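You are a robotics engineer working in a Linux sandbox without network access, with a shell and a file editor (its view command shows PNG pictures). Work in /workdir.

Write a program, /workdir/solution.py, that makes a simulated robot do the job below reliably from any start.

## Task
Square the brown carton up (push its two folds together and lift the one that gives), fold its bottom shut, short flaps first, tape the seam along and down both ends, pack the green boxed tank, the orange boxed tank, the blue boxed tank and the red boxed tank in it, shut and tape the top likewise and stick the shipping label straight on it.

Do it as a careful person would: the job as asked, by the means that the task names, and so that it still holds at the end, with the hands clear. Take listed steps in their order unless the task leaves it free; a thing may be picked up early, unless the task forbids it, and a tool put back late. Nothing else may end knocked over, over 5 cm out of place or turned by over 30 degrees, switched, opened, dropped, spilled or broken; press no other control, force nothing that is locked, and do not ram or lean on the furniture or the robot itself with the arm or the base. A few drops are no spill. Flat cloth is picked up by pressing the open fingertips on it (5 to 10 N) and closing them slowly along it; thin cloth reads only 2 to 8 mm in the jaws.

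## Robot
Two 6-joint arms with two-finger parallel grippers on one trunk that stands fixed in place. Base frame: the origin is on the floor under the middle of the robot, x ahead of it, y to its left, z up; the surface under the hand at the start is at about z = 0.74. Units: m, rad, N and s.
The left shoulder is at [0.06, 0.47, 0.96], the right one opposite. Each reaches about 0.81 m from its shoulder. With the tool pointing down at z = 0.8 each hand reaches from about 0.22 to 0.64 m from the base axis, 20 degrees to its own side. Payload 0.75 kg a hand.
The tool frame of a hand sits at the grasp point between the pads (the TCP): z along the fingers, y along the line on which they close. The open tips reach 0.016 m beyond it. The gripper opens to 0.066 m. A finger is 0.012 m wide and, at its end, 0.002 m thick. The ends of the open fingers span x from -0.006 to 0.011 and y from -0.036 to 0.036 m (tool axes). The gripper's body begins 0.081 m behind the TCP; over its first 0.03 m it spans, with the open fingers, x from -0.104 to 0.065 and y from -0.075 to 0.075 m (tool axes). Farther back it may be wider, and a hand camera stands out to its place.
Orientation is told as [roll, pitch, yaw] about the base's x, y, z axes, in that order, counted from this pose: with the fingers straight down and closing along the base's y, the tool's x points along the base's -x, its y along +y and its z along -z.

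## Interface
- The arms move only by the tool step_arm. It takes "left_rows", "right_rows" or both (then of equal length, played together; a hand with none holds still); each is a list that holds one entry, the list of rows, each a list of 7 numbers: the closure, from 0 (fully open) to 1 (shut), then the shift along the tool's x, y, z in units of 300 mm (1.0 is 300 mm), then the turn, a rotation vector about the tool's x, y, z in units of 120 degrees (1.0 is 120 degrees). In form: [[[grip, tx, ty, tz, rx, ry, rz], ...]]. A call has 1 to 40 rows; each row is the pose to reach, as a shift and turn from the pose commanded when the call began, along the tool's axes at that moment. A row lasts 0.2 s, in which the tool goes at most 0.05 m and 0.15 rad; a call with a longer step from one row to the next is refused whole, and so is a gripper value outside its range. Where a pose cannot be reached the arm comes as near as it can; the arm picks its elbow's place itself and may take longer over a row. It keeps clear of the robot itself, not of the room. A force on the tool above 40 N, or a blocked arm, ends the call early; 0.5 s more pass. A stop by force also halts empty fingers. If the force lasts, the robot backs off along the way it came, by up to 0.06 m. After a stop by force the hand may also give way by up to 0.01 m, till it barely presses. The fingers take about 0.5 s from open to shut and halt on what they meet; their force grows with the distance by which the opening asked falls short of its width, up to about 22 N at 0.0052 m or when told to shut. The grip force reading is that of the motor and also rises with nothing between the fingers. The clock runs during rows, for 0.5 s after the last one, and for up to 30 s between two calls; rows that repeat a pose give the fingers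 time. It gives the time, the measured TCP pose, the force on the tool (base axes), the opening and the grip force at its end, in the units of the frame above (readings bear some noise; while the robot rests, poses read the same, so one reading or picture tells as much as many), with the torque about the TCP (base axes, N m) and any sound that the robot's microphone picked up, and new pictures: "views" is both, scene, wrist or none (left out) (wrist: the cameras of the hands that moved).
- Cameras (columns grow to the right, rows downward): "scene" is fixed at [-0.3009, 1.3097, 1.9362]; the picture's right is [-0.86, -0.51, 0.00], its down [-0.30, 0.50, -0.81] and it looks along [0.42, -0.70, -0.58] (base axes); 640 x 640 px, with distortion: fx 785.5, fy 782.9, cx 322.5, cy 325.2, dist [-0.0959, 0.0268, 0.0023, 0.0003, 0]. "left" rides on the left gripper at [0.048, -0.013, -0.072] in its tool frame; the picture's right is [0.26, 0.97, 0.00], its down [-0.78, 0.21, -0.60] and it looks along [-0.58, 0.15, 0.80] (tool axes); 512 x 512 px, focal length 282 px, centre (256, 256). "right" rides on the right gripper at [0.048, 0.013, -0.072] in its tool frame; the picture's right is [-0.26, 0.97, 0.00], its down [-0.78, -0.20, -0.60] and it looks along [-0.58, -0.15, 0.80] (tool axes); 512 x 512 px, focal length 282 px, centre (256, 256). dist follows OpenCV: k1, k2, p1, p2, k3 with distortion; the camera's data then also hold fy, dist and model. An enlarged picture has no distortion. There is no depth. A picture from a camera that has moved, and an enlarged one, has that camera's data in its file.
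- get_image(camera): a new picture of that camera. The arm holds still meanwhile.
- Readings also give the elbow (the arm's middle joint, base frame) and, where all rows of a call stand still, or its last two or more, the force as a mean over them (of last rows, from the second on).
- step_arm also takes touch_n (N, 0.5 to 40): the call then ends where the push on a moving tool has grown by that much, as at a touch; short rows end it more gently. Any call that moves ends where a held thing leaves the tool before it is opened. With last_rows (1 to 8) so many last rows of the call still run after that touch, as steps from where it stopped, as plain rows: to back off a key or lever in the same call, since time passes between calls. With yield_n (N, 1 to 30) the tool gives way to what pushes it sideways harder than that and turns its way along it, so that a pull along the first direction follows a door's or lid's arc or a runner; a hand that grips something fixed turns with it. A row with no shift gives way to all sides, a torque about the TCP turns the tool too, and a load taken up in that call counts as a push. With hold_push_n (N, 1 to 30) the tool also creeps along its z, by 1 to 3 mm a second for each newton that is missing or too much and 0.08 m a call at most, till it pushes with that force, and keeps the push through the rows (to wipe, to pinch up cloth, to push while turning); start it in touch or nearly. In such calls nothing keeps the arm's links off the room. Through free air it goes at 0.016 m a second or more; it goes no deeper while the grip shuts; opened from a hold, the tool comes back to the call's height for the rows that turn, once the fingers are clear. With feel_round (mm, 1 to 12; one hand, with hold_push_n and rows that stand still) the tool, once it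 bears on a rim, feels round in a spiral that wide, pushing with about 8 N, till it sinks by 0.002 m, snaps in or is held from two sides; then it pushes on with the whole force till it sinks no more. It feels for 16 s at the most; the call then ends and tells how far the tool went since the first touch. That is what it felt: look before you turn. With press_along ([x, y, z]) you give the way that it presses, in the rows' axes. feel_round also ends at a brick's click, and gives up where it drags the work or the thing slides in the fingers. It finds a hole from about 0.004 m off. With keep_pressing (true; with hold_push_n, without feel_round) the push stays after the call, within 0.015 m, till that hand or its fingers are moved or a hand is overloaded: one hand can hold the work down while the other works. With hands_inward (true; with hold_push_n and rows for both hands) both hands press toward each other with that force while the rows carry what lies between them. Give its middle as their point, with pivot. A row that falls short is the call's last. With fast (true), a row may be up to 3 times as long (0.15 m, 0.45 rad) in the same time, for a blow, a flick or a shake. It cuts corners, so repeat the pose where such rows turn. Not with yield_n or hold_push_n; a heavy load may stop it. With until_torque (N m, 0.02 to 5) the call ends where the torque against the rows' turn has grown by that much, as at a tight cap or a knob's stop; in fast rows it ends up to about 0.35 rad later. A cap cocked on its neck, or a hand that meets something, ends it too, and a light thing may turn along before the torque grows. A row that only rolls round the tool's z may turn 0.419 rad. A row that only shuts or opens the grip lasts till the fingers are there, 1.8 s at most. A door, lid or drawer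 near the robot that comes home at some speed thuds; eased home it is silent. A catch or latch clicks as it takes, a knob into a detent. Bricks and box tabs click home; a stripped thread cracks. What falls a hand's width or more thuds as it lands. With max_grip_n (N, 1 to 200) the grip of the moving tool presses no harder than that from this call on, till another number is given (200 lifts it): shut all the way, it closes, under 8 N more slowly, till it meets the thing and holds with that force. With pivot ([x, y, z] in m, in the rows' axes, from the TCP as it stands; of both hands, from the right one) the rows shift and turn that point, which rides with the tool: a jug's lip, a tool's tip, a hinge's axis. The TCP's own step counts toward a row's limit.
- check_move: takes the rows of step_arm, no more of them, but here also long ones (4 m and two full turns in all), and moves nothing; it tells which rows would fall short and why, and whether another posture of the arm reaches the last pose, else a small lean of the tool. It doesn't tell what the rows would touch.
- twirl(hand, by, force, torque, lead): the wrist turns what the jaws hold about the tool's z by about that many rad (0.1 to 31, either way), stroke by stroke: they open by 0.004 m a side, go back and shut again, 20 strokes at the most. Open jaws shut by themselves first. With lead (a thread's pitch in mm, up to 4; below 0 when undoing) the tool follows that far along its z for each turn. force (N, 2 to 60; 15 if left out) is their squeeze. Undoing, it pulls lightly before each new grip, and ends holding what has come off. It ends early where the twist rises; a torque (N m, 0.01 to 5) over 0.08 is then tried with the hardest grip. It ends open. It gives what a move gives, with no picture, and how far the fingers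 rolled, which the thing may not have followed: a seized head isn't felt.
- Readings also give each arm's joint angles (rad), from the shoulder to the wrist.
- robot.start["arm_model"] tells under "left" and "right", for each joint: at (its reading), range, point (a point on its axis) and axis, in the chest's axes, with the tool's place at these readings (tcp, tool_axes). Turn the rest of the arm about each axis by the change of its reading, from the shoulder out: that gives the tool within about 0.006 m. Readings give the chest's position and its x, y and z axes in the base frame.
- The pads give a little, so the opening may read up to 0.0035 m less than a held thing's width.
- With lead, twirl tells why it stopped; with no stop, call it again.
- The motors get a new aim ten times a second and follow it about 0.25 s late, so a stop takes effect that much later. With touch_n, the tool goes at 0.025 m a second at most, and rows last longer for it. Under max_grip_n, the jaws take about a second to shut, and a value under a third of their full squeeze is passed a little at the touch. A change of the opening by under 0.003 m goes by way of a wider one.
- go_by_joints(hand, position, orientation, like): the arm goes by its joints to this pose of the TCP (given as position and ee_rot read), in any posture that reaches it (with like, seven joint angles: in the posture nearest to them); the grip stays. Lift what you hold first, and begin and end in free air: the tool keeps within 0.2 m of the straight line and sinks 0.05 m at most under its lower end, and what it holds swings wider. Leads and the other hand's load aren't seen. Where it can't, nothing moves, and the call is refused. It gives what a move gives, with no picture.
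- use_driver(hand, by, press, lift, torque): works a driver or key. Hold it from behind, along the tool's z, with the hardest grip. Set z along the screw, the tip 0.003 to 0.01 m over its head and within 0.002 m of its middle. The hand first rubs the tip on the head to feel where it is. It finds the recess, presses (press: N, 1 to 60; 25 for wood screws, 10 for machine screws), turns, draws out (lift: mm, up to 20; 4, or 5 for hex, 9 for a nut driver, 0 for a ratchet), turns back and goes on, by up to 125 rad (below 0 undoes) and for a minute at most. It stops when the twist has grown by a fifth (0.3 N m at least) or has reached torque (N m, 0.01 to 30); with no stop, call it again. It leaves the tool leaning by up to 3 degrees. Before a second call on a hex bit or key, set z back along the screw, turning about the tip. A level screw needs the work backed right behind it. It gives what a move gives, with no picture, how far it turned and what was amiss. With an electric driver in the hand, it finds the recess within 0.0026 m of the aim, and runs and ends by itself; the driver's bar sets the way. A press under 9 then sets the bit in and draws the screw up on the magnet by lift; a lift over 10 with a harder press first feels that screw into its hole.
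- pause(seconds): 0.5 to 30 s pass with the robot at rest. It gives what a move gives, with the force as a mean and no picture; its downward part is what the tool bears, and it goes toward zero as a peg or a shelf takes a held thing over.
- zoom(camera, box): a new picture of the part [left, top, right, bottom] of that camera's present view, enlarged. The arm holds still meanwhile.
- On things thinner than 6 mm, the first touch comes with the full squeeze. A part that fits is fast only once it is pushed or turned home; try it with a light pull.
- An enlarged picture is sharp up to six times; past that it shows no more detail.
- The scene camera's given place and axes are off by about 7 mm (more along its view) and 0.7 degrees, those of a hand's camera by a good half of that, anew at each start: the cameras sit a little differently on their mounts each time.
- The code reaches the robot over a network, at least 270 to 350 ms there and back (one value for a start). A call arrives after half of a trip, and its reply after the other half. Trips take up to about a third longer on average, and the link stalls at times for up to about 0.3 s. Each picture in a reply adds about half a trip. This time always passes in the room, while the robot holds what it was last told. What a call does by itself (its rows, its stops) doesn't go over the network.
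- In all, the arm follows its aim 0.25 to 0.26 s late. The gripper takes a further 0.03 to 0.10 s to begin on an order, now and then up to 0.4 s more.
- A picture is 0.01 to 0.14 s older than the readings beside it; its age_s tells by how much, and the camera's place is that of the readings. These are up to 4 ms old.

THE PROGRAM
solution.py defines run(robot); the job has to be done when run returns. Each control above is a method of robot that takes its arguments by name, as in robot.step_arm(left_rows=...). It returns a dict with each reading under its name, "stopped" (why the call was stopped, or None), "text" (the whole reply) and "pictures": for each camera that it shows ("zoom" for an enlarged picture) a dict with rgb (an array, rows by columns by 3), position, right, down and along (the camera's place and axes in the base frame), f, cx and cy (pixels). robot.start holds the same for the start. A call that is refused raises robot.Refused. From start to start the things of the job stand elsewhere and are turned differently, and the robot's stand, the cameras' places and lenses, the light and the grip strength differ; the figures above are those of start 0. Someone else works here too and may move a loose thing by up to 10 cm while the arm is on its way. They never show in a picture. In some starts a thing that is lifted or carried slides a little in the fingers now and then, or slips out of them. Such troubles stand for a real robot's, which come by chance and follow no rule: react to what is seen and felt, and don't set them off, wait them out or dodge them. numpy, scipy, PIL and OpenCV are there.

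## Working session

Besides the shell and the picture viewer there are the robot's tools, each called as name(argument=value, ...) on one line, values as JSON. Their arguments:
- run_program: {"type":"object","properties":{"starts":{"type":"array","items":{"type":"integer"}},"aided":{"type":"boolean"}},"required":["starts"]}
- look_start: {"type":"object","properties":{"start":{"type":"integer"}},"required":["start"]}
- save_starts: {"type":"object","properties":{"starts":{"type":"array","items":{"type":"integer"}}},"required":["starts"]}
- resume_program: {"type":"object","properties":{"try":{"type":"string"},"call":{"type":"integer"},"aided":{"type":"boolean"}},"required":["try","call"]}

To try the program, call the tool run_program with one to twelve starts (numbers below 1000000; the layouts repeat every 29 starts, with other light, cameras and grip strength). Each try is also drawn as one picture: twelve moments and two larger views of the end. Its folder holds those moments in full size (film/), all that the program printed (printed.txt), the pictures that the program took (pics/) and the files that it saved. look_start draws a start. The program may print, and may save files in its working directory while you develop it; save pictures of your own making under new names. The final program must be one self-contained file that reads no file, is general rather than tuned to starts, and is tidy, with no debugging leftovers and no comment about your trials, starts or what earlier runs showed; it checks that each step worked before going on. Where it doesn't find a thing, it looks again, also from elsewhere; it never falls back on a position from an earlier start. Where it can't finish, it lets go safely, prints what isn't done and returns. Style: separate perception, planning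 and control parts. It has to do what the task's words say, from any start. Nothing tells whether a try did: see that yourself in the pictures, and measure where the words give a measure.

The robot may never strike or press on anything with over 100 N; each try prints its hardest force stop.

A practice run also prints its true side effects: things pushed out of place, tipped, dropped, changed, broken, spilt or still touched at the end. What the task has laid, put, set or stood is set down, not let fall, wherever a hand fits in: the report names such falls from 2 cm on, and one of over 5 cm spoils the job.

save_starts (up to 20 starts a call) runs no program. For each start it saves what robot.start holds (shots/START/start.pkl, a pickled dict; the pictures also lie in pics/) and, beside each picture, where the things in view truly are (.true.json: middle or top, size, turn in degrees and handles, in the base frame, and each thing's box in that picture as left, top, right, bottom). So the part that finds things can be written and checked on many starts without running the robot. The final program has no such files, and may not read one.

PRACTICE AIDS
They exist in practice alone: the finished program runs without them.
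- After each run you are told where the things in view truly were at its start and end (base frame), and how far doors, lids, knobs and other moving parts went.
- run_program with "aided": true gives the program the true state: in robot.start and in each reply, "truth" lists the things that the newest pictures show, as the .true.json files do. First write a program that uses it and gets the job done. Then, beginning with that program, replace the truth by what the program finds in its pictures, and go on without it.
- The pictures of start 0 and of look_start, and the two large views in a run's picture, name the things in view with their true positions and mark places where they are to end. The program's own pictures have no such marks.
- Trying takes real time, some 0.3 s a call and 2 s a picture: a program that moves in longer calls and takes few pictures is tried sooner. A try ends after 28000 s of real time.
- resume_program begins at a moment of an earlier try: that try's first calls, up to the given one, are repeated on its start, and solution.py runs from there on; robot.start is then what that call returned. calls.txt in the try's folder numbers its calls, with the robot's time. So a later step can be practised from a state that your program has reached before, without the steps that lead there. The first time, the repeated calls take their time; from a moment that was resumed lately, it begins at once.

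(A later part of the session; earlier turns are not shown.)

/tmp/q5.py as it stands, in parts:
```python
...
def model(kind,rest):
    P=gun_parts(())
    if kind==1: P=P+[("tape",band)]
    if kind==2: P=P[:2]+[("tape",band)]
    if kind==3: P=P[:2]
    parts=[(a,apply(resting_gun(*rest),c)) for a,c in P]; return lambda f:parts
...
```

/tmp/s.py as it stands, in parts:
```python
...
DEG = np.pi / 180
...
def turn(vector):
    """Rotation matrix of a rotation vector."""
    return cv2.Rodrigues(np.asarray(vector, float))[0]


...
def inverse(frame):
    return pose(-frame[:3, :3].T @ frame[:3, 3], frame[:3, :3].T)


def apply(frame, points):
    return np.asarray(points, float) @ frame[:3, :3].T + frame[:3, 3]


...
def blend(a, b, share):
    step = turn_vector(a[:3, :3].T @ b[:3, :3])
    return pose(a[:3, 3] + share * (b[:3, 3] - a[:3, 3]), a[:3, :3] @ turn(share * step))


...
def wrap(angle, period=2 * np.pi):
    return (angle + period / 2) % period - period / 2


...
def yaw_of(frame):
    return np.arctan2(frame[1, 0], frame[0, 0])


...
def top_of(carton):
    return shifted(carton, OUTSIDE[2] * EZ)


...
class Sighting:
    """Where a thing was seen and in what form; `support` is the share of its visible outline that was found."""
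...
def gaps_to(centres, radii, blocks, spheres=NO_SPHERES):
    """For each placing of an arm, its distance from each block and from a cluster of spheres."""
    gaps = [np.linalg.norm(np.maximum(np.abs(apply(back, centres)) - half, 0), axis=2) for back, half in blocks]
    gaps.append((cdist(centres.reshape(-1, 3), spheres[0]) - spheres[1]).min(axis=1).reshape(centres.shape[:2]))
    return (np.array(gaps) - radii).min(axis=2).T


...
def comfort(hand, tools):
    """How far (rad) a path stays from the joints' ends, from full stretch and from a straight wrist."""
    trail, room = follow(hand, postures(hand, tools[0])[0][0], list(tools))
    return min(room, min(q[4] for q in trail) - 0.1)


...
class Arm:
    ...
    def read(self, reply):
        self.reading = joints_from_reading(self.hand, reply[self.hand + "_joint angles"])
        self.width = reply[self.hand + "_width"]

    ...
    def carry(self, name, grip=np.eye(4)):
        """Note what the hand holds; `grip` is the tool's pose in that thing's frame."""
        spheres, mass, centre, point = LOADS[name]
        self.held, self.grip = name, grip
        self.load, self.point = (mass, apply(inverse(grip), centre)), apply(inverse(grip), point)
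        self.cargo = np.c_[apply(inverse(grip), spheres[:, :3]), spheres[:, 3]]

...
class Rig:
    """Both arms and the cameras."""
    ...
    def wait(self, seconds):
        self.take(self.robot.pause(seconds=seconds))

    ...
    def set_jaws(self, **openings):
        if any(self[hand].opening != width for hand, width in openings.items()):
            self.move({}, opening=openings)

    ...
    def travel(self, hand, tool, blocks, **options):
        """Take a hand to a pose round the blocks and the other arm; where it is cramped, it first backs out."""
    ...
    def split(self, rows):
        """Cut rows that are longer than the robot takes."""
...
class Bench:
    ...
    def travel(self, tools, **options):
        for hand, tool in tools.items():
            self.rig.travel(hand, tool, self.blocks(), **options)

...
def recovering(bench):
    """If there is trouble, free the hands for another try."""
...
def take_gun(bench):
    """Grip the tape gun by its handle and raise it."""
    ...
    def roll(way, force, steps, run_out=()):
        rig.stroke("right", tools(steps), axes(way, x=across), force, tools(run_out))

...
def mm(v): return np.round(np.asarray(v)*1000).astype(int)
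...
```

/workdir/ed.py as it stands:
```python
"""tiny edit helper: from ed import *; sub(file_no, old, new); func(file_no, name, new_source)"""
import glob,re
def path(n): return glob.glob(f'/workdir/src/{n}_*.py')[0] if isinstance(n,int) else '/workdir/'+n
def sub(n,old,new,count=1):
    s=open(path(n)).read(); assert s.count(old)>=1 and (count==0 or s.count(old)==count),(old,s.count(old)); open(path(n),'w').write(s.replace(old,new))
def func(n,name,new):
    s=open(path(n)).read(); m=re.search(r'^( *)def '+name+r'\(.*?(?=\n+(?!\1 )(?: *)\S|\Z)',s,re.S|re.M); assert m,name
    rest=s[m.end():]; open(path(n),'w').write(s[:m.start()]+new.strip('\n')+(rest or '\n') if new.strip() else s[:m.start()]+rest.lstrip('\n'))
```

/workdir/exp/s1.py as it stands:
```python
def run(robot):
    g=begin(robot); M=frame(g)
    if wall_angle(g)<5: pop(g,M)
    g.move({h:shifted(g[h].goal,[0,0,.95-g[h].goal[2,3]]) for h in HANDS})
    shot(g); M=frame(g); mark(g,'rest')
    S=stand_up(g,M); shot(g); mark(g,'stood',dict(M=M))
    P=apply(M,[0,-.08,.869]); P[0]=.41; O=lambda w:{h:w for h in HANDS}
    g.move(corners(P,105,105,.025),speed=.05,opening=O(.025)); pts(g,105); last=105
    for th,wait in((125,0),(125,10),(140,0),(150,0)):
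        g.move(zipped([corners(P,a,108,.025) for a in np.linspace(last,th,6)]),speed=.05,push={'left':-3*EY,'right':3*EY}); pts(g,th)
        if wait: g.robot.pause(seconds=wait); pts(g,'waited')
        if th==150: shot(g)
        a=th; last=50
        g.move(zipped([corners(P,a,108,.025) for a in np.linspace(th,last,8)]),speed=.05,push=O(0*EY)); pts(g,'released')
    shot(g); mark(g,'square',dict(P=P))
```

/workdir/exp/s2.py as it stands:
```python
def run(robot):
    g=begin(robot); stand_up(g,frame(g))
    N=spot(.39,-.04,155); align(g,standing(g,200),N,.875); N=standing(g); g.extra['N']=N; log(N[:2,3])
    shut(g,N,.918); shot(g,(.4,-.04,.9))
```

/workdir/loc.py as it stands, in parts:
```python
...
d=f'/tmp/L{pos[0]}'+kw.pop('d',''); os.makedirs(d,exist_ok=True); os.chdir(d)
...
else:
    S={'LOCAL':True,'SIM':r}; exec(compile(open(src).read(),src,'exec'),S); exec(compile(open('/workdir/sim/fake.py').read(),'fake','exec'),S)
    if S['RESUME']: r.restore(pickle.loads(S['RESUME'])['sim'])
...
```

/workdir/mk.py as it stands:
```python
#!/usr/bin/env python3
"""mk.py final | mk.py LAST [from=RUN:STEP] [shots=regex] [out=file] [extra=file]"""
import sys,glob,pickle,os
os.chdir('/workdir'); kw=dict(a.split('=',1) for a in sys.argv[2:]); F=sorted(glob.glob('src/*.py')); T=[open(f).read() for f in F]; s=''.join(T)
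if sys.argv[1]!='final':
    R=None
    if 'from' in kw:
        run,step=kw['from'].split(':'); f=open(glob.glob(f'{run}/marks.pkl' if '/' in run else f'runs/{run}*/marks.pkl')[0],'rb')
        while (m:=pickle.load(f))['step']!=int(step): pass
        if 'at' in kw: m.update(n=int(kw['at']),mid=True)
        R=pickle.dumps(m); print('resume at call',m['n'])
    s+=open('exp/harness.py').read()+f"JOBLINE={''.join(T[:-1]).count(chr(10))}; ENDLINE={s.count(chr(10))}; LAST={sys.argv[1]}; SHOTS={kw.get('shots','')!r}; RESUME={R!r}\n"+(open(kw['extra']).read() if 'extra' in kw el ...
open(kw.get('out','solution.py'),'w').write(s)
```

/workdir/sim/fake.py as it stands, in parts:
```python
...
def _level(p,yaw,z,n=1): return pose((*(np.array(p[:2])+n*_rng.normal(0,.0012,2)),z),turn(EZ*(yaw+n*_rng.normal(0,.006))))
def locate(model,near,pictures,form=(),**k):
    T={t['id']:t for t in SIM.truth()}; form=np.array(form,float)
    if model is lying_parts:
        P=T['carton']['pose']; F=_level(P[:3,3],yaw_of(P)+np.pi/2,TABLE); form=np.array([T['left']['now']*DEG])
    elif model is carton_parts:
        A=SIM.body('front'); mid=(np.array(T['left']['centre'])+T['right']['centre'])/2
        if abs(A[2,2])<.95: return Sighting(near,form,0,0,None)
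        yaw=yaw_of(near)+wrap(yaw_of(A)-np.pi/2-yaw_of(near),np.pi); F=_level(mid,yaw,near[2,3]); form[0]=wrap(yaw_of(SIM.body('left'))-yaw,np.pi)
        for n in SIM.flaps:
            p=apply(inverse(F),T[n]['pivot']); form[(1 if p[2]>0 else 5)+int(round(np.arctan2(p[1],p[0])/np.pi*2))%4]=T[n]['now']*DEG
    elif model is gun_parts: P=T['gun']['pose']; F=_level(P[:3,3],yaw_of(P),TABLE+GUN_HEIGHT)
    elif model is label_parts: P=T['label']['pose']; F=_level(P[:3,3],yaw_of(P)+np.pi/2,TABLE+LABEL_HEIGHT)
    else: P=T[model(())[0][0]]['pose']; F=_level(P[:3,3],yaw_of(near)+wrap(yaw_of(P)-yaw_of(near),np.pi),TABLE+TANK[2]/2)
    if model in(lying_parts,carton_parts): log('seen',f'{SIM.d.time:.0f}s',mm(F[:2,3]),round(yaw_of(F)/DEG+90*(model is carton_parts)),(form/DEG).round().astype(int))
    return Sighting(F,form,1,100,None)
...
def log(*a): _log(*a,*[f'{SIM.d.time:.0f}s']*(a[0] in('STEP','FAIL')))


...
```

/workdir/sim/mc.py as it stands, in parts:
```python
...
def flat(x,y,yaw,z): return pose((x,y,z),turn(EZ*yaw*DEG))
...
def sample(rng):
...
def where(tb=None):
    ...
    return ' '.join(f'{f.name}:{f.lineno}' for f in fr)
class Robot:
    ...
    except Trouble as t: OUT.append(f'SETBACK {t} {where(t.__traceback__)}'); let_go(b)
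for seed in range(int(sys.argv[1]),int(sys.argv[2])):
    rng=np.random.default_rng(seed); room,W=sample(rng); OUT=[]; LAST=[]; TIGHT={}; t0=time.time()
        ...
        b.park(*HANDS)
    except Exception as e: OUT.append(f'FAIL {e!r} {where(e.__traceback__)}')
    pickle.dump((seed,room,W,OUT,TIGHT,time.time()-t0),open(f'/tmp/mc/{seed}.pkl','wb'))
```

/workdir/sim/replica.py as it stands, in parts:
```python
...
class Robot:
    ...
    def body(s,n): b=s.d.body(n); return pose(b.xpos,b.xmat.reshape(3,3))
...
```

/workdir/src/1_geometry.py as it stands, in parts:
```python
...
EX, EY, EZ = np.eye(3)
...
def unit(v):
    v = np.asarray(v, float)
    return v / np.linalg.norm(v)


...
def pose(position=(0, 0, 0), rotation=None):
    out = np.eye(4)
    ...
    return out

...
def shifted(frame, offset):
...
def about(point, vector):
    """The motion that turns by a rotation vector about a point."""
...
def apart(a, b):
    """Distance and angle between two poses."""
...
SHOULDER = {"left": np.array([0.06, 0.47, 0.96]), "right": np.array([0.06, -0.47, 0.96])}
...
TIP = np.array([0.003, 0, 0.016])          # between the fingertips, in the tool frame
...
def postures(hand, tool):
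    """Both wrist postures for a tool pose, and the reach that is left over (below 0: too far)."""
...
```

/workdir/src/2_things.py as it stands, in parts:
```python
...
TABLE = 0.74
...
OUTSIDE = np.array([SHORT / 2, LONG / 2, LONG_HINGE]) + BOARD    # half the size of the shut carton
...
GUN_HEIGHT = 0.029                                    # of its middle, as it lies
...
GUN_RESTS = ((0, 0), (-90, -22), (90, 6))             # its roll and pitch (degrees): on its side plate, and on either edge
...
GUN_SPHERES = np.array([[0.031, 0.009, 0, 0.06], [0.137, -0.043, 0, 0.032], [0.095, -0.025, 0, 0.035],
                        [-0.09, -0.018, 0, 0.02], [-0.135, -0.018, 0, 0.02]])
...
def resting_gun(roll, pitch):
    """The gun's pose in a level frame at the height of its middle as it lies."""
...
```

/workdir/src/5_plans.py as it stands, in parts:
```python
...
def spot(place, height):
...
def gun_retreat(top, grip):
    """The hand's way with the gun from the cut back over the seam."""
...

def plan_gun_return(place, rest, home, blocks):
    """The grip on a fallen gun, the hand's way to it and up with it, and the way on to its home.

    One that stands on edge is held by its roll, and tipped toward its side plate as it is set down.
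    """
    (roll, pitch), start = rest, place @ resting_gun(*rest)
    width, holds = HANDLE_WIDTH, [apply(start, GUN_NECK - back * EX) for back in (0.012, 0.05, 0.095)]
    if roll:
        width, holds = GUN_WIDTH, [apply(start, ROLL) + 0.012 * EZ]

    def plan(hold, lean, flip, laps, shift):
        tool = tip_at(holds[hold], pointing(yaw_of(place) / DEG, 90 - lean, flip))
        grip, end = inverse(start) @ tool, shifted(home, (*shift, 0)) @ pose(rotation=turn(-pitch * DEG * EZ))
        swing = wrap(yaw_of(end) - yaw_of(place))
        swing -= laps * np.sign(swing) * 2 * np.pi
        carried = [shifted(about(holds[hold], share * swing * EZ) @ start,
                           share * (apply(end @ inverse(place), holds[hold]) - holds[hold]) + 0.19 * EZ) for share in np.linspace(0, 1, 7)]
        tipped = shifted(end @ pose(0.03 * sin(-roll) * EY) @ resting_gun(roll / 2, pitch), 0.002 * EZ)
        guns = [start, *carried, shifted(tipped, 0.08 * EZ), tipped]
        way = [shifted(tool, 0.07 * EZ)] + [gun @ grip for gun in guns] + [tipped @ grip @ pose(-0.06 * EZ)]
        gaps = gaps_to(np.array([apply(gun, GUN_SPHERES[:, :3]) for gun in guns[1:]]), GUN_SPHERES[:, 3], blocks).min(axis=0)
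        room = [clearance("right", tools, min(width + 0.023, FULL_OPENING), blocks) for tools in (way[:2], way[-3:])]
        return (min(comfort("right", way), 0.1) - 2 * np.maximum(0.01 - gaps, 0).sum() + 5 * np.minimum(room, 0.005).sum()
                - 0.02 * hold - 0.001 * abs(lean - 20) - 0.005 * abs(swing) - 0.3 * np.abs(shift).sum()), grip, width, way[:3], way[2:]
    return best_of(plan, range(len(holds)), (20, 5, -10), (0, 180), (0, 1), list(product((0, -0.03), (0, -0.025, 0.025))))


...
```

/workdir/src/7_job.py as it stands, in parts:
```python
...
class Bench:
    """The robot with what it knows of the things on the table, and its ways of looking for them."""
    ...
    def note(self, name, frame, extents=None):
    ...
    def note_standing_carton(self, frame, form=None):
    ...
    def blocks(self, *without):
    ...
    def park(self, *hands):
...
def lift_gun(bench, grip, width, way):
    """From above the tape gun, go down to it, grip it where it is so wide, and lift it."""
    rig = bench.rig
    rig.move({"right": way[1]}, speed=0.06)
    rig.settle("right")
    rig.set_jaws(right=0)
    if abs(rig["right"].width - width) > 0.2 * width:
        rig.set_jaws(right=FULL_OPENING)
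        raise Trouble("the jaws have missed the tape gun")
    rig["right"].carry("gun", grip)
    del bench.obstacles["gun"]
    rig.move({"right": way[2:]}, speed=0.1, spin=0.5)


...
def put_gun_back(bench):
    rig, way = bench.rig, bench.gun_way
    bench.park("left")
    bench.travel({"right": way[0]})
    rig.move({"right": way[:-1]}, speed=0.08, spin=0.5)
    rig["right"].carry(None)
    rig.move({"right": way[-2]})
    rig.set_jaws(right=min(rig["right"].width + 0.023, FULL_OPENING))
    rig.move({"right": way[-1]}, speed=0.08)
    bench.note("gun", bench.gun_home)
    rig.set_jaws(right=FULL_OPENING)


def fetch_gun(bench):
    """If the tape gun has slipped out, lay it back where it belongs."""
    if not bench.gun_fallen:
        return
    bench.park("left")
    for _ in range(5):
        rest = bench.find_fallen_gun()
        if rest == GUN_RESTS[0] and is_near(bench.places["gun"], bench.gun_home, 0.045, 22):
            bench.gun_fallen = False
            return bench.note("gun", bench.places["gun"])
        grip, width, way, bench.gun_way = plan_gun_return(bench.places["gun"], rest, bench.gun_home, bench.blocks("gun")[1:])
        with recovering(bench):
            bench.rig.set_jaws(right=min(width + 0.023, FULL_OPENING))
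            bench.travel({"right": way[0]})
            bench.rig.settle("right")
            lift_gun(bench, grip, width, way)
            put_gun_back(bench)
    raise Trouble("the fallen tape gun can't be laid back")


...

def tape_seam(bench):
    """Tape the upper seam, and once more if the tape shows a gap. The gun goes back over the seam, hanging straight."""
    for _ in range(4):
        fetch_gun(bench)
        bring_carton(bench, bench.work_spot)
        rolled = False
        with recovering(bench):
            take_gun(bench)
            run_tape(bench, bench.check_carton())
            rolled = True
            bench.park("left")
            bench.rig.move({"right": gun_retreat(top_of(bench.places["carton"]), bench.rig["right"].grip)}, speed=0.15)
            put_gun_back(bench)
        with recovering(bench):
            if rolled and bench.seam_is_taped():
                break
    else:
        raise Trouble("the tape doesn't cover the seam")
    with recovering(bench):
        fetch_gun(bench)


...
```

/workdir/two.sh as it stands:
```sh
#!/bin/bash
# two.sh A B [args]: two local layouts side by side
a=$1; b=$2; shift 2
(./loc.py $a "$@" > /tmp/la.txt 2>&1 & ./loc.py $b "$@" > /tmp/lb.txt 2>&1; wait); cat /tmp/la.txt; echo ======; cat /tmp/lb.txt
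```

```bash
cd /workdir && cat > sim/mc2.py <<'E'
#!/usr/bin/env python3
"""mc2.py FIRST LAST: taping with retreat, then fetching a gun that fell somewhere"""
exec(open('/workdir/sim/mc.py').read().split('for seed in range')[0])
_fp=fallen_gun_parts
def fallen_gun_parts(rest): m=_fp(rest); m.rest=rest; return m
_loc=locate
def locate(model,near,pictures,form=(),**k):
    if hasattr(model,'rest'): return Sighting(STATE['F'],(),.55*(model.rest==STATE['rest'])*bool(pictures),100,None)
    return _loc(model,near,pictures,form,**k)
_fit=fit
def fit(model,frame,*a,**k): return Sighting(frame,(),1,100,None) if hasattr(model,'rest') else _fit(model,frame,*a,**k)
_put=put_gun_back
def put_gun_back(b): _put(b); STATE.update(F=b.gun_home,rest=(0,0))
STATE={}
for seed in range(int(sys.argv[1]),int(sys.argv[2])):
    rng=np.random.default_rng(seed); room,W=sample(rng); OUT=[]; LAST=[]; TIGHT={}; t0=time.time()
    b=Bench(Robot()); b.park('right','left'); b.edge=.245+room[0]+rng.uniform(-.005,.01); b.obstacles={}
    for n,F in W.items():
        if n!='carton': b.note(n,F)
    top=seed%2; b.flaps=np.array([50,75,50,75]+[90*top]*4,float); b.note_standing_carton(spot(b.work_spot,TABLE+(OUTSIDE[2] if top else .131)))
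    try:
        tape_seam(b); T1={k:round(v) for k,v in TIGHT.items() if k[0].startswith('tape_seam')}; print(seed,'top' if top else 'bot',room,*OUT,T1 or '',flush=True)
    except Exception as e: print(seed,f'FAIL {e!r} {where(e.__traceback__)}',*OUT); continue
    for trial in range(2):
        OUT=[]; TIGHT={}
        for _ in range(2000):
            rest=GUN_RESTS[rng.choice(3,p=[.5,.35,.15])]; a=apply(b.places['carton'],(0,-.2,0)); p=a+rng.uniform(-.1,1.2)*(b.gun_home[:3,3]-a)+rng.normal(0,.05,3)
            F=flat(p[0],p[1],rng.uniform(-180,180),TABLE+GUN_HEIGHT); G=F@resting_gun(*rest)
            if gaps_to(apply(G,GUN_SPHERES[:,:3])[None],GUN_SPHERES[:,3]*.8,b.blocks('gun')[1:]).min()>0: break
        STATE.update(F=F,rest=rest); b.gun_fallen=True; b.note('gun',F)
        try: b.park('right'); fetch_gun(b)
        except Exception as e: OUT.append(f'FAIL {e!r} {where(e.__traceback__)}'); b.rig['right'].carry(None)
        print('   ',rest,(F[:2,3]*1000).round(),round(yaw_of(F)/DEG),len(OUT),*dict.fromkeys(o[:130] for o in OUT),{k:round(v) for k,v in TIGHT.items()} or '',flush=True)
E
chmod +x sim/mc2.py; (timeout 200 sim/mc2.py 0 10 > /tmp/a.txt 2>&1 & timeout 200 sim/mc2.py 10 20 > /tmp/b.txt 2>&1; wait); cat /tmp/a.txt /tmp/b.txt | cut -c1-330
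```

```text
0 bot (np.float64(0.05), np.float64(0.0)) 
    (90, 6) [ 581. -360.] -99 6 SETBACK the jaws have missed the tape gun fetch_gun:439 lift_gun:386 FAIL Trouble("the fallen tape gun can't be laid back") fetch_gun:441 {('let_go:162', 'l', 5): 1}
    (0, 0) [ 570. -274.] 22 0 
1 top (np.float64(0.05), np.float64(-0.15)) 
    (90, 6) [ 593. -325.] 47 6 SETBACK the jaws have missed the tape gun fetch_gun:439 lift_gun:386 FAIL Trouble("the fallen tape gun can't be laid back") fetch_gun:441 {('let_go:162', 'l', 5): 1}
    (0, 0) [ 565. -367.] -8 0 
2 bot (np.float64(0.0), np.float64(0.0)) 
    (90, 6) [ 491. -342.] 41 6 SETBACK the jaws have missed the tape gun fetch_gun:439 lift_gun:386 FAIL Trouble("the fallen tape gun can't be laid back") fetch_gun:441 {('let_go:162', 'l', 5): 1}
    (-90, -22) [ 467. -301.] 38 6 SETBACK the jaws have missed the tape gun fetch_gun:439 lift_gun:386 FAIL Trouble("the fallen tape gun can't be laid back") fetch_gun:441 {('let_go:162', 'l', 5): 1}
3 top (np.float64(0.0), np.float64(0.0)) 
    (90, 6) [ 563. -282.] -161 6 SETBACK the jaws have missed the tape gun fetch_gun:439 lift_gun:386 FAIL Trouble("the fallen tape gun can't be laid back") fetch_gun:441 {('let_go:162', 'l', 5): 1}
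    (-90, -22) [ 468. -272.] 8 6 SETBACK the jaws have missed the tape gun fetch_gun:439 lift_gun:386 FAIL Trouble("the fallen tape gun can't be laid back") fetch_gun:441 {('let_go:162', 'l', 5): 1}
4 bot (np.float64(0.1), np.float64(-0.05)) 
    (90, 6) [ 553. -351.] 46 6 SETBACK the jaws have missed the tape gun fetch_gun:439 lift_gun:386 FAIL Trouble("the fallen tape gun can't be laid back") fetch_gun:441 {('let_go:162', 'l', 5): 1}
    (90, 6) [ 555. -309.] -8 6 SETBACK the jaws have missed the tape gun fetch_gun:439 lift_gun:386 FAIL Trouble("the fallen tape gun can't be laid back") fetch_gun:441 {('let_go:162', 'l', 5): 1}
5 top (np.float64(0.1), np.float64(-0.15)) 
    (90, 6) [ 615. -554.] 116 6 SETBACK the jaws have missed the tape gun fetch_gun:439 lift_gun:386 FAIL Trouble("the fallen tape gun can't be laid back") fetch_gun:441 {('let_go:162', 'r', 3): 2, ('let_go:162', 'l', 5): 1}
    (0, 0) [ 600. -327.] -130 0 {('put_gun_back:415', 'r', 3): 3}
6 bot (np.float64(0.05), np.float64(0.0)) 
    (-90, -22) [ 569. -333.] -109 6 SETBACK the jaws have missed the tape gun fetch_gun:439 lift_gun:386 FAIL Trouble("the fallen tape gun can't be laid back") fetch_gun:441 {('let_go:162', 'l', 5): 1}
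    (90, 6) [ 585. -296.] -149 6 SETBACK the jaws have missed the tape gun fetch_gun:439 lift_gun:386 FAIL Trouble("the fallen tape gun can't be laid back") fetch_gun:441 {('let_go:162', 'l', 5): 1}
7 top (np.float64(0.05), np.float64(-0.15)) 
    (-90, -22) [ 472. -410.] -49 6 SETBACK the jaws have missed the tape gun fetch_gun:439 lift_gun:386 FAIL Trouble("the fallen tape gun can't be laid back") fetch_gun:441 {('let_go:162', 'l', 5): 1}
    (0, 0) [ 605. -333.] -82 0 
8 bot (np.float64(0.0), np.float64(-0.15)) 
    (0, 0) [ 459. -477.] 77 0 
    (90, 6) [ 435. -431.] -113 6 SETBACK the jaws have missed the tape gun fetch_gun:439 lift_gun:386 FAIL Trouble("the fallen tape gun can't be laid back") fetch_gun:441 {('let_go:162', 'l', 5): 1}
9 top (np.float64(0.1), np.float64(0.0)) 
    (-90, -22) [ 525. -238.] 56 6 SETBACK the jaws have missed the tape gun fetch_gun:439 lift_gun:386 FAIL Trouble("the fallen tape gun can't be laid back") fetch_gun:441 {('let_go:162', 'l', 5): 1}
    (-90, -22) [ 688. -242.] -175 6 SETBACK there is no free way for the right hand fetch_gun:437 travel:48 FAIL Trouble("the fallen tape gun can't be laid back") fetch_gun:441 {('let_go:162', 'l', 5): 1}
10 bot (np.float64(0.1), np.float64(0.0)) 
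    (-90, -22) [ 612. -308.] -72 6 SETBACK the jaws have missed the tape gun fetch_gun:439 lift_gun:386 FAIL Trouble("the fallen tape gun can't be laid back") fetch_gun:441 {('let_go:162', 'l', 5): 1}
    (0, 0) [ 652. -251.] -173 6 SETBACK there is no free way for the right hand fetch_gun:437 travel:48 FAIL Trouble("the fallen tape gun can't be laid back") fetch_gun:441 {('let_go:162', 'l', 5): 1, ('let_go:169', 'l', 5): 1}
11 top (np.float64(0.0), np.float64(-0.05)) 
    (-90, -22) [ 632. -299.] -126 6 SETBACK the jaws have missed the tape gun fetch_gun:439 lift_gun:386 FAIL Trouble("the fallen tape gun can't be laid back") fetch_gun:441 {('let_go:162', 'l', 5): 1}
    (0, 0) [ 511. -344.] 20 0 
12 bot (np.float64(0.0), np.float64(-0.15)) 
    (0, 0) [ 556. -381.] 134 0 
    (0, 0) [ 571. -433.] 140 0 
13 top (np.float64(0.1), np.float64(-0.15)) 
    (0, 0) [ 537. -358.] 19 0 
    (0, 0) [ 550. -284.] 3 0 
14 bot (np.float64(0.1), np.float64(0.0)) 
    (-90, -22) [ 639. -261.] -97 6 SETBACK there is no free way for the right hand fetch_gun:437 travel:48 FAIL Trouble("the fallen tape gun can't be laid back") fetch_gun:441 {('let_go:162', 'l', 5): 1}
    (0, 0) [ 592. -316.] 24 0 
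15 top (np.float64(0.05), np.float64(-0.15)) 
    (-90, -22) [ 640. -370.] 42 6 SETBACK the jaws have missed the tape gun fetch_gun:439 lift_gun:386 FAIL Trouble("the fallen tape gun can't be laid back") fetch_gun:441 {('let_go:162', 'l', 5): 1}
    (90, 6) [ 546. -397.] 136 6 SETBACK the jaws have missed the tape gun fetch_gun:439 lift_gun:386 FAIL Trouble("the fallen tape gun can't be laid back") fetch_gun:441 {('let_go:162', 'l', 5): 1}
16 bot (np.float64(0.05), np.float64(-0.05)) 
    (-90, -22) [ 609. -334.] -23 6 SETBACK the jaws have missed the tape gun fetch_gun:439 lift_gun:386 FAIL Trouble("the fallen tape gun can't be laid back") fetch_gun:441 {('let_go:162', 'l', 5): 1}
    (0, 0) [ 480. -375.] 22 0 
17 top (np.float64(0.1), np.float64(0.0)) 
    (0, 0) [ 567. -308.] -148 0 
    (0, 0) [ 541. -328.] -16 0 
18 bot (np.float64(0.0), np.float64(-0.1)) 
    (0, 0) [ 525. -417.] -100 0 
    (0, 0) [ 507. -412.] 175 0 
19 top (np.float64(0.0), np.float64(-0.15)) 
    (0, 0) [ 447. -430.] -102 0 
    (90, 6) [ 610. -320.] 134 6 SETBACK the jaws have missed the tape gun fetch_gun:439 lift_gun:386 FAIL Trouble("the fallen tape gun can't be laid back") fetch_gun:441 {('let_go:162', 'l', 5): 1}
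```

```bash
cd /workdir && cat > /tmp/e.py <<'E'
from ed import *
sub(5,'''def plan_gun_return(place''','''def leaned_out(tool):
    """The right tool, leaned about its tip as far as the arm needs to reach it."""
    tip = apply(tool, TIP)
    leans = (about(tip, angle * DEG * unit(np.cross(tip - SHOULDER["right"], EZ))) @ tool for angle in range(0, 31, 5))
    return next((lean for lean in leans if postures("right", lean)[1] > 0.014), tool)


def plan_gun_return(place''')
sub(5,'''        way = [shifted(tool, 0.07 * EZ)] + [gun @ grip for gun in guns] + [tipped @ grip @ pose(-0.06 * EZ)]
''','''        wished = [shifted(tool, 0.07 * EZ)] + [gun @ grip for gun in guns] + [tipped @ grip @ pose(-0.06 * EZ)]
        way = [leaned_out(one) for one in wished]
        askew = apart(way[1], wished[1])[1] + apart(way[-2], wished[-2])[1]
''')
sub(5,'''        return (min(comfort("right", way), 0.1) - 2 * np.maximum(0.01 - gaps, 0).sum() + 5 * np.minimum(room, 0.005).sum()
''','''        return (min(comfort("right", way), 0.1) - 2 * np.maximum(0.01 - gaps, 0).sum() + 5 * np.minimum(room, 0.005).sum() - 0.3 * askew
''')
sub(7,'''    bench.park("left")
    for _ in range(5):
        rest =''','''    for _ in range(5):
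        bench.park("left")
        rest =''')
E
PYTHONPATH=. python3 /tmp/e.py; ./lint.py; sed -n 120,212p src/1_geometry.py
python3 - <<'E'
s=open('sim/mc2.py').read()
s=s.replace("STATE={}\n","""STATE={}
_play=Rig.play
def play2(s,rows,o):
    _play(s,rows,o); a=s['right']
    if a.opening==0 and STATE.get('rest',(0,))[0]: a.width=.053
Rig.play=play2
""").replace("else 'bot',room,","else 'bot',*map(float,room),").replace("t0=time.time()","t0=time.time(); STATE.clear()")
open('sim/mc2.py','w').write(s)
E
(timeout 250 sim/mc2.py 0 16 > /tmp/a.txt 2>&1 & timeout 250 sim/mc2.py 16 32 > /tmp/b.txt 2>&1; wait); cat /tmp/a.txt /tmp/b.txt | cut -c1-330 | grep -c . ; cat /tmp/a.txt /tmp/b.txt | cut -c1-330 | grep -E 'SETB|FAIL|\{'
```

```text
unused: set()
search unused {'merit'}
2295 lines; longest 139 ; over 140: 0

# ======================================================================
# Arm kinematics
# ======================================================================

HANDS = ("left", "right")
OTHER = {"left": "right", "right": "left"}
SIDE = {"left": 1, "right": -1}
SHOULDER = {"left": np.array([0.06, 0.47, 0.96]), "right": np.array([0.06, -0.47, 0.96])}
UPPER_ARM, ELBOW_BEND, FOREARM, HAND_LENGTH = 0.30585, 0.19596, 0.3, 0.1997
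JOINT_LOW = np.array([-3.054, -1.815, 0.2, -3.054, -1.832, -3.054])
JOINT_HIGH = np.array([3.054, 1.221, 3.106, 3.054, 2.199, 3.054])
JOINT_SIGN = {"left": np.array([-1, 1, 1, -1, 1, -1]), "right": np.ones(6)}
JOINT_AXIS = (EZ, EY, EY, EZ, EY, EZ)
LINK = (np.zeros(3), UPPER_ARM * np.array([np.sin(ELBOW_BEND), 0, np.cos(ELBOW_BEND)]),
        FOREARM * EZ, np.zeros(3), np.zeros(3), HAND_LENGTH * EZ)
CAMERA_MOUNT = {"left": pose([0.0485, -0.013, -0.0725], turn([-0.5437, -0.418, 1.265])),
                "right": pose([0.0482, 0.013, -0.072], turn([-0.4476, -0.5825, 1.76]))}
FULL_OPENING = 0.066
TIP = np.array([0.003, 0, 0.016])          # between the fingertips, in the tool frame
TIP_EDGE = np.array([0.005, 0, 0])         # from there to their edge on the camera's side


def tip_at(place, rotation, edge=0):
    """The tool pose that has the fingertips, or their edge on one side, at a place."""
    return pose(np.asarray(place) - rotation @ (TIP + edge * TIP_EDGE), rotation)


def joints_from_reading(hand, angles):
    return np.delete(np.asarray(angles, float), 2) * JOINT_SIGN[hand]


def joints_to_reading(hand, q):
    return np.insert(q * JOINT_SIGN[hand], 2, 0.0).tolist()


def link_frames(hand, q):
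    """Frames of the six links, each at its joint, and that of the tool."""
    position, rotation, frames = SHOULDER[hand], np.eye(3), []
    for angle, axis, link in zip(q, JOINT_AXIS, LINK):
        rotation = rotation @ turn(axis * angle)
        frames.append(pose(position, rotation))
        position = position + rotation @ link
    return frames + [pose(position, rotation)]


def forward(hand, q):
    return link_frames(hand, q)[-1]


def postures(hand, tool):
    """Both wrist postures for a tool pose, and the reach that is left over (below 0: too far)."""
    wrist = tool[:3, 3] - HAND_LENGTH * tool[:3, 2] - SHOULDER[hand]
    distance = np.linalg.norm(wrist)
    bend = np.arccos(np.clip((distance ** 2 - UPPER_ARM ** 2 - FOREARM ** 2) / (2 * UPPER_ARM * FOREARM), -1, 1))
    lean = np.arctan2(np.hypot(wrist[0], wrist[1]), wrist[2])
    lean -= np.arctan2(FOREARM * np.sin(bend), UPPER_ARM + FOREARM * np.cos(bend))
    arm = [np.arctan2(wrist[1], wrist[0]), lean - ELBOW_BEND, bend + ELBOW_BEND]
    r = (turn(EZ * arm[0]) @ turn(EY * (arm[1] + arm[2]))).T @ tool[:3, :3]
    roll, pitch, spin = np.arctan2(r[1, 2], r[0, 2]), np.arccos(np.clip(r[2, 2], -1, 1)), np.arctan2(r[2, 1], -r[2, 0])
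    both = [np.array(arm + [roll, pitch, spin]), np.array(arm + [wrap(roll + np.pi), -pitch, wrap(spin + np.pi)])]
    return both, UPPER_ARM + FOREARM - distance


def nearest_posture(hand, tool, near):
    """Joint angles for a tool pose that continue from `near`; they may lie out of range."""
    both, spare = postures(hand, tool)
    both = [near + wrap(q - near) for q in both]
    return min(both, key=lambda q: np.abs(q - near).sum()), spare


def joint_room(q):
    return min((q - JOINT_LOW).min(), (JOINT_HIGH - q).min())


def follow(hand, q, tools):
    """Joint angles along a path of tool poses from q on, and the least room (rad) that they leave."""
    trail, room = [], np.inf
    for a, b in zip(tools[:1] + tools, tools):
        count = int(max(np.divide(apart(a, b), (0.04, 0.2)))) + 1
        for k in range(count):
            after, spare = nearest_posture(hand, blend(a, b, (k + 1) / count), q)
            room = min(room, joint_room(after), 10 * spare, 0.9 - np.abs(after - q).max())
            q = after
            trail.append(q)
    return trail, room


TOOL_DOWN = np.diag([-1.0, 1.0, -1.0])


def rotation_to_reading(rotation):
    return Rotation.from_matrix(rotation @ TOOL_DOWN).as_euler("xyz").tolist()
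96
```

```bash
cd /workdir && cmp solution.py old/solution_076.py && echo "solution.py is still the fallback"; ./lint.py; grep -n "def leaned_out" src/5_plans.py; cat /tmp/a.txt /tmp/b.txt | grep -c . ; cat /tmp/a.txt /tmp/b.txt | grep -cE 'SETB|FAIL|\{'; head -6 /tmp/a.txt
python3 - <<'E'
s=open('sim/fake.py').read()
if 'hasattr(model' not in s:
    s=s.replace("    if model is lying_parts:\n","""    if hasattr(model,'rest'):
        P=T['gun']['pose']; G=P@inverse(resting_gun(*model.rest))
        return Sighting(_level(G[:3,3],yaw_of(G),TABLE+GUN_HEIGHT),form,.55*(G[2,2]>.96),100,None)
    if model is lying_parts:
""",1)
    s+="""
_fp=fallen_gun_parts
def fallen_gun_parts(rest): m=_fp(rest); m.rest=rest; return m
"""
    open('sim/fake.py','w').write(s)
E
cat > /tmp/x_tele.py <<'E'
def gun_state(b):
    P=SIM.body('gun'); return [mm(P[:3,3]-b.gun_home[:3,3]),round(wrap(yaw_of(P)-yaw_of(b.gun_home))/DEG),'tilt',round(np.arccos(P[2,2])/DEG),f'{SIM.d.time:.0f}s']
_put=put_gun_back
def put_gun_back(b): log('lifted',*gun_state(b)); _put(b); log('put',*gun_state(b))
def tele(b):
    b.gun_home=b.places['gun']; a=SIM.m.jnt_qposadr[SIM.m.body('front').jntadr[0]]; SIM.d.qpos[a]+=5; del b.obstacles['carton']
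    for rest,dx,dy,yaw in ((0,-.02,.12,90),(1,-.03,.1,137),(2,0,.1,-60),(0,-.03,.1,-150),(1,.03,.08,20)):
        F=pose(b.gun_home[:3,3]+(dx,dy,0),turn(yaw*DEG*EZ)); G=F@resting_gun(*GUN_RESTS[rest]); a=SIM.m.jnt_qposadr[SIM.m.body('gun').jntadr[0]]
        SIM.d.qpos[a:a+7]=[*(G[:3,3]+.001*EZ),*np.roll(Rotation.from_matrix(G[:3,:3]).as_quat(),1)]; SIM.d.qvel=0; SIM.wait(1); b.gun_fallen=True; b.note('gun',F)
        log('CASE',rest,*gun_state(b))
        try: fetch_gun(b)
        except Trouble as t: log('TROUBLE',t)
        b.park('right')
STEPS=STEPS[:1]+(('t',tele),)
E
./mk.py 1 out=/tmp/s.py extra=/tmp/x_tele.py; timeout 400 ./two.sh 16 20
```

```text
solution.py is still the fallback
unused: set()
search unused {'merit'}
2295 lines; longest 139 ; over 140: 0
269:def leaned_out(tool):
96
0
0 bot 0.05 0.0 
    (90, 6) [ 581. -360.] -99 0 
    (0, 0) [ 570. -274.] 22 0 
1 top 0.05 -0.15 
    (90, 6) [ 593. -325.] 47 0 
    (0, 0) [ 565. -367.] -8 0 
STEP 0 call 0 0s | seen 9s [358 56] 14 [2] | STEP 1 call 4 edge 245 9s | CASE 0 [-20 120 0] 89 tilt 0 10s | lifted [-17 120 185] 89 tilt 3 28s | put [1 1 0] 0 tilt 0 42s | CASE 1 [-30 100 21] 136 tilt 90 52s | lifted [-31 98 211] 136 tilt 90 69s | put [-6 6 0] 3 tilt 0 82s | CASE 2 [0 100 17] -61 tilt 90 93s | lifted [-2 99 207] -61 tilt 90 109s | put [0 -1 0] 2 tilt 0 121s | CASE 0 [-30 100 0] -151 tilt 0 131s | lifted [-30 100 184] -151 tilt 5 149s | put [-1 0 0] 0 tilt 0 165s | CASE 1 [30 80 21] 19 tilt 90 178s | lifted [30 85 211] 19 tilt 90 195s | put [-4 6 0] 3 tilt 0 206s | STEP 2 call 107 215s
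TIGHT
CONTACTS
MOVED carton 42071160 gun 8
sim 215s wall 24s
======
STEP 0 call 0 0s | seen 9s [441 55] 7 [2] | STEP 1 call 4 edge 245 9s | CASE 0 [-20 120 0] 94 tilt 0 10s | lifted [-17 120 185] 94 tilt 3 27s | put [1 0 0] 0 tilt 0 41s | CASE 1 [-30 100 21] 141 tilt 90 51s | lifted [-31 98 211] 141 tilt 90 68s | put [-6 4 0] 2 tilt 0 82s | CASE 2 [0 100 17] -56 tilt 90 93s | lifted [0 100 206] -55 tilt 90 109s | put [-1 2 0] 0 tilt 0 121s | CASE 0 [-30 100 0] -146 tilt 0 131s | lifted [-29 101 179] -146 tilt 9 148s | put [-1 0 0] 0 tilt 0 164s | CASE 1 [30 80 21] 24 tilt 90 177s | lifted [30 85 211] 24 tilt 90 193s | put [-3 6 0] 3 tilt 0 204s | STEP 2 call 104 214s
TIGHT
CONTACTS
MOVED carton 41455155 gun 6
sim 214s wall 23s
```

```bash
cd /workdir && cat > /tmp/x_drop.py <<'E'
def gun_truth(b):
    for t in b.rig.robot.last.get('truth') or []:
        if t['name']=='red tape gun': return [mm(t['centre']),round(t.get('yaw',0)),'tilt',t.get('tilt',0)]
    return ['-']
_ffg=Bench.find_fallen_gun
def ffg(b):
    try: rest=_ffg(b)
    except Trouble: log('unseen',*gun_truth(b)); raise
    log('saw',b.rig.robot.n,rest[0],mm(b.places['gun'][:2,3]),round(yaw_of(b.places['gun'])/DEG),'true',*gun_truth(b)); return rest
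Bench.find_fallen_gun=ffg
def dropper(share):
    def test(b):
        fetch_gun(b)
        with recovering(b):
            take_gun(b); a=b.rig['right']
            b.travel({'right':blend(b.gun_way[0],gun_retreat(top_of(b.places['carton']),a.grip)[-1],share)})
            log('DROP',share,'home',mm(b.gun_home[:2,3]),round(yaw_of(b.gun_home)/DEG))
            b.rig.set_jaws(right=.03); b.rig.set_jaws(right=0)
        fetch_gun(b)
    return 't',test
STEPS=STEPS[:4]+(dropper(0),dropper(.5),dropper(1))
E
./mk.py 6 out=/tmp/s.py extra=/tmp/x_drop.py; timeout 500 ./two.sh 16 20 q=18 | cut -c1-1500
```

```text
Setback: there is no free way for the right hand.
Setback: there is no free way for the right hand.
seen 87s [385 69] 1 [2] | seen 120s [387 53] 2 [22] | seen 155s [380 -65] 73 [4 0 0 0 0 0 0 0 0] | STEP 2 call 71 155s | seen 178s [383 -68] 73 [0 0 90 0 91 0 0 0 0] | seen 196s [395 -61] 105 [0 0 90 0 91 0 0 0 0] | seen 215s [405 -54] 138 [0 0 90 0 91 0 0 0 0] | STEP 3 call 118 268s | seen 277s [402 -58] 139 [-1 69 90 68 92 0 0 0 0] | seen 296s [401 -61] 139 [-1 69 90 68 91 0 0 0 0] | seen 403s [403 -67] 140 [2 90 90 90 90 -1 0 1 0] | STEP 4 call 172 403s | DROP 0 home [491 -287] 1 | STEP 5 call 181 424s | SETBACK 183 there is no free way for the right hand take_gun:400 travel:48 | STEP 6 call 191 449s | SETBACK 193 there is no free way for the right hand take_gun:400 travel:48 | STEP 7 call 196 461s
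TIGHT 584l.q6=8 586l.q6=8 600l.q6=8
CONTACTS left.finger0~tank.red@15.1-22.7 left.finger1~tank.red@15.1-22.7 left.finger0~tank.green@35.1-46.3 left.finger1~tank.green@35.1-46.3 left.finger0~tank.blue@54.9-63.1 left.finger1~tank.blue@54.9-63.1 left.finger1~table@97.2-98.7 right.finger1~table@97.2-98.7 left.finger0~table@126.6-127.7 carton.front-bottom~right.cam@226.4-234.1 carton~gun.roller@312.3-360.7 carton~gun.plate2@318.5-319.1 carton~gun.roll@363.7-366.2
MOVED carton 223 gun 96 green 19 blue 39 red 11
sim 461s wall 83s
======
Setback: there is no free way for the right hand.
Setback: there is no free way for the right hand.
seen 53s [422 64] 1 [2] | seen 89s [420 48] 1 [22] | seen 124s [379 -65] 72 [4 0 0 0 0 0 0 0 0] | STEP 2 call 53 124s | seen 146s [381 -66] 72 [-1 0 90 0 91 0 0 0 0] | seen 165s [393 -66] 105 [0 0 90 0 91 0 0 0 0] | seen 184s [409 -65] 138 [0 0 90 0 91 0 0 0 0] | STEP 3 call 100 236s | seen 246s [407 -68] 138 [-2 70 90 68 92 0 0 0 0] | seen 264s [404 -69] 138 [-2 70 90 68 91 0 0 0 0] | seen 371s [409 -73] 138 [2 90 90 90 90 -1 0 1 0] | STEP 4 call 154 371s | DROP 0 home [436 -310] -7 | STEP 5 call 163 392s | SETBACK 165 there is no free way for the right hand take_gun:400 travel:48 | STEP 6 call 173 417s | SETBACK 175 there is no free way for the right hand take_gun:400 travel:48 | STEP 7 call 178 429s
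TIGHT
CONTACTS left.finger0~tank.blue@18.1-29.1 left.finger1~tank.blue@18.1-29.1 left.finger1~table@66.0-67.6 feeder~gun.roller@66.0-256.4 right.finger1~table@66.1-70.1 left.finger0~table@95.4-96.5 carton.front-bottom~right.cam@194.8-202.5 carton~gun.roller@280.1-328.8 carton~gun.plate2@286.4-286.9 carton~gun.roll@332.0-334.5 gun~wall@395.5-429.0
MOVED carton 245 gun 209 blue 119 label 8
sim 429s wall 79s
```

```bash
cd /workdir && sed -i "s/b.rig.set_jaws(right=.03); b.rig.set_jaws(right=0)/b.rig.set_jaws(right=.035); b.rig.shift({'right':.08*(1-share)*EZ-.03*a.goal[:3,2]}); b.rig.set_jaws(right=0)/" /tmp/x_drop.py
./mk.py 6 out=/tmp/s1.py extra=/tmp/x_drop.py from=/tmp/L16:4; ./mk.py 6 out=/tmp/s2.py extra=/tmp/x_drop.py from=/tmp/L20:4; (./loc.py 16 src=/tmp/s1.py d=x > /tmp/la.txt 2>&1 & ./loc.py 20 src=/tmp/s2.py d=x > /tmp/lb.txt 2>&1; wait); cut -c1-1500 /tmp/la.txt /tmp/lb.txt
```

```text
resume at call 172
resume at call 154
Setback: a hand has lost what it held.
Setback: a hand has lost what it held.
Setback: a hand has lost what it held.
Setback: the jaws have missed the tape gun.
Setback: the jaws have missed the tape gun.
Setback: the jaws have missed the tape gun.
Setback: the jaws have missed the tape gun.
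Setback: the jaws have missed the tape gun.
STEP 4 call 172 403s | DROP 0 home [491 -287] 1 | SETBACK 182 a hand has lost what it held | saw 189 -90 [553 -231] -160 true [554 -230 790] -160 tilt 90 | saw 204 0 [487 -279] 5 true [487 -279 769] 4 tilt 0 | STEP 5 call 204 477s | DROP 0.5 home [491 -287] 1 | SETBACK 214 a hand has lost what it held | saw 221 0 [642 -165] -169 true [640 -166 769] -169 tilt 0 | saw 243 0 [506 -312] 1 true [506 -312 769] 1 tilt 0 | STEP 6 call 243 558s | DROP 1 home [491 -287] 1 | SETBACK 253 a hand has lost what it held | saw 260 0 [664 -220] 134 true [666 -221 769] 134 tilt 0 | SETBACK 268 the jaws have missed the tape gun fetch_gun:439 lift_gun:386 | saw 274 0 [652 -210] 127 true [652 -210 769] 127 tilt 0 | SETBACK 282 the jaws have missed the tape gun fetch_gun:439 lift_gun:386 | saw 288 0 [645 -207] 124 true [645 -206 769] 124 tilt 0 | SETBACK 296 the jaws have missed the tape gun fetch_gun:439 lift_gun:386 | saw 302 0 [639 -205] 124 true [640 -205 769] 123 tilt 0 | SETBACK 309 the jaws have missed the tape gun fetch_gun:439 lift_gun:386 | saw 315 0 [632 -209] 124 true [633 -207 769] 125 tilt 0 | SETBACK 323 the jaws have missed the tape gun fetch_gun:439 lift_gun:386 | FAIL 325 Trouble("the fallen tape gun can't be laid back") test:877 fetch_gun:441 709s
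TIGHT 437r.q6=1 381r.q6=1 383r.q6=1 389r.q6=1 414r.q6=1 415r.q6=6 381r.q2=2 382r.q2=2 383r.q2=2 389r.q2=4 385r.q2=3 162r.q2=4
CONTACTS gun~wall@496.6-496.6 carton~gun.roller@496.6-536.4 gun.roll~right.bracket@525.2-530.4 right.finger1~table@603.6-706.7
MOVED carton 205 gun 157 green 19 blue 39 red 11
sim 709s wall 52s
Setback: a hand has lost what it held.
Setback: a hand has lost what it held.
Setback: a hand has lost what it held.
Setback: the jaws have missed the tape gun.
Setback: the jaws have missed the tape gun.
Setback: the jaws have missed the tape gun.
Setback: the jaws have missed the tape gun.
Setback: the jaws have missed the tape gun.
STEP 4 call 154 371s | DROP 0 home [436 -310] -7 | SETBACK 164 a hand has lost what it held | saw 171 -90 [517 -273] 174 true [518 -272 790] 174 tilt 90 | saw 186 0 [433 -330] -5 true [432 -330 769] -5 tilt 0 | STEP 5 call 186 445s | DROP 0.5 home [436 -310] -7 | SETBACK 196 a hand has lost what it held | saw 203 0 [648 -180] -163 true [646 -182 769] -163 tilt 0 | saw 224 0 [449 -312] -8 true [450 -312 769] -8 tilt 0 | STEP 6 call 224 524s | DROP 1 home [436 -310] -7 | SETBACK 234 a hand has lost what it held | saw 241 0 [669 -245] 116 true [671 -245 769] 116 tilt 0 | SETBACK 249 the jaws have missed the tape gun fetch_gun:439 lift_gun:386 | saw 255 0 [664 -243] 113 true [665 -243 769] 114 tilt 0 | SETBACK 261 the jaws have missed the tape gun fetch_gun:439 lift_gun:386 | saw 267 0 [659 -245] 114 true [659 -244 769] 114 tilt 0 | SETBACK 273 the jaws have missed the tape gun fetch_gun:439 lift_gun:386 | saw 279 0 [652 -246] 115 true [653 -245 769] 115 tilt 0 | SETBACK 287 the jaws have missed the tape gun fetch_gun:439 lift_gun:386 | saw 293 0 [647 -246] 112 true [648 -245 769] 113 tilt 0 | SETBACK 299 the jaws have missed the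 tape gun fetch_gun:439 lift_gun:386 | FAIL 301 Trouble("the fallen tape gun can't be laid back") test:877 fetch_gun:441 671s
TIGHT 437r.q6=8 438r.q6=8 381r.q6=8 381r.q2=3 382r.q2=3 383r.q2=3 389r.q2=5 389r.q6=7 414r.q6=7 385r.q2=6 162r.q2=7
CONTACTS carton~gun.roller@463.4-503.3 gun.roll~right.bracket@491.6-496.1 right.finger1~table@572.0-669.0
MOVED carton 233 gun 211 blue 119 label 8
sim 671s wall 49s
```

```bash
cd /workdir && cat > /tmp/e.py <<'E'
from ed import *
sub(7,'''    if abs(rig["right"].width - width) > 0.2 * width:''','''    if not -0.005 < rig["right"].width - width < 0.014:''')
E
PYTHONPATH=. python3 /tmp/e.py
./mk.py 6 out=/tmp/s1.py extra=/tmp/x_drop.py from=/tmp/L16x:6; ./mk.py 6 out=/tmp/s2.py extra=/tmp/x_drop.py from=/tmp/L20x:6; (./loc.py 16 src=/tmp/s1.py d=y > /tmp/la.txt 2>&1 & ./loc.py 20 src=/tmp/s2.py d=y > /tmp/lb.txt 2>&1; wait); cut -c1-1500 /tmp/la.txt /tmp/lb.txt
```

```text
resume at call 243
resume at call 224
Setback: a hand has lost what it held.
Setback: the jaws have missed the tape gun.
STEP 6 call 243 558s | DROP 1 home [491 -287] 1 | SETBACK 253 a hand has lost what it held | saw 260 0 [657 -211] 141 true [655 -212 769] 141 tilt 0 | SETBACK 268 the jaws have missed the tape gun fetch_gun:439 lift_gun:386 | saw 274 0 [635 -193] 132 true [634 -193 769] 132 tilt 0 | saw 294 0 [495 -290] 2 true [496 -289 769] 1 tilt 0 | STEP 7 call 294 666s
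TIGHT 381r.q2=3 382r.q2=3 383r.q2=3 385r.q2=4 162r.q2=5 389r.q2=6
CONTACTS right.finger0~table@605.0-610.8
MOVED carton 205 gun 4 green 19 blue 39 red 11
sim 666s wall 18s
Setback: a hand has lost what it held.
STEP 6 call 224 525s | DROP 1 home [436 -310] -7 | SETBACK 234 a hand has lost what it held | saw 241 0 [660 -234] 131 true [658 -235 769] 131 tilt 0 | saw 261 0 [444 -313] -7 true [444 -314 769] -7 tilt 0 | STEP 7 call 261 604s
TIGHT 381r.q2=6 382r.q2=6 383r.q2=6
CONTACTS
MOVED carton 233 gun 18 blue 119 label 8
sim 604s wall 13s
```

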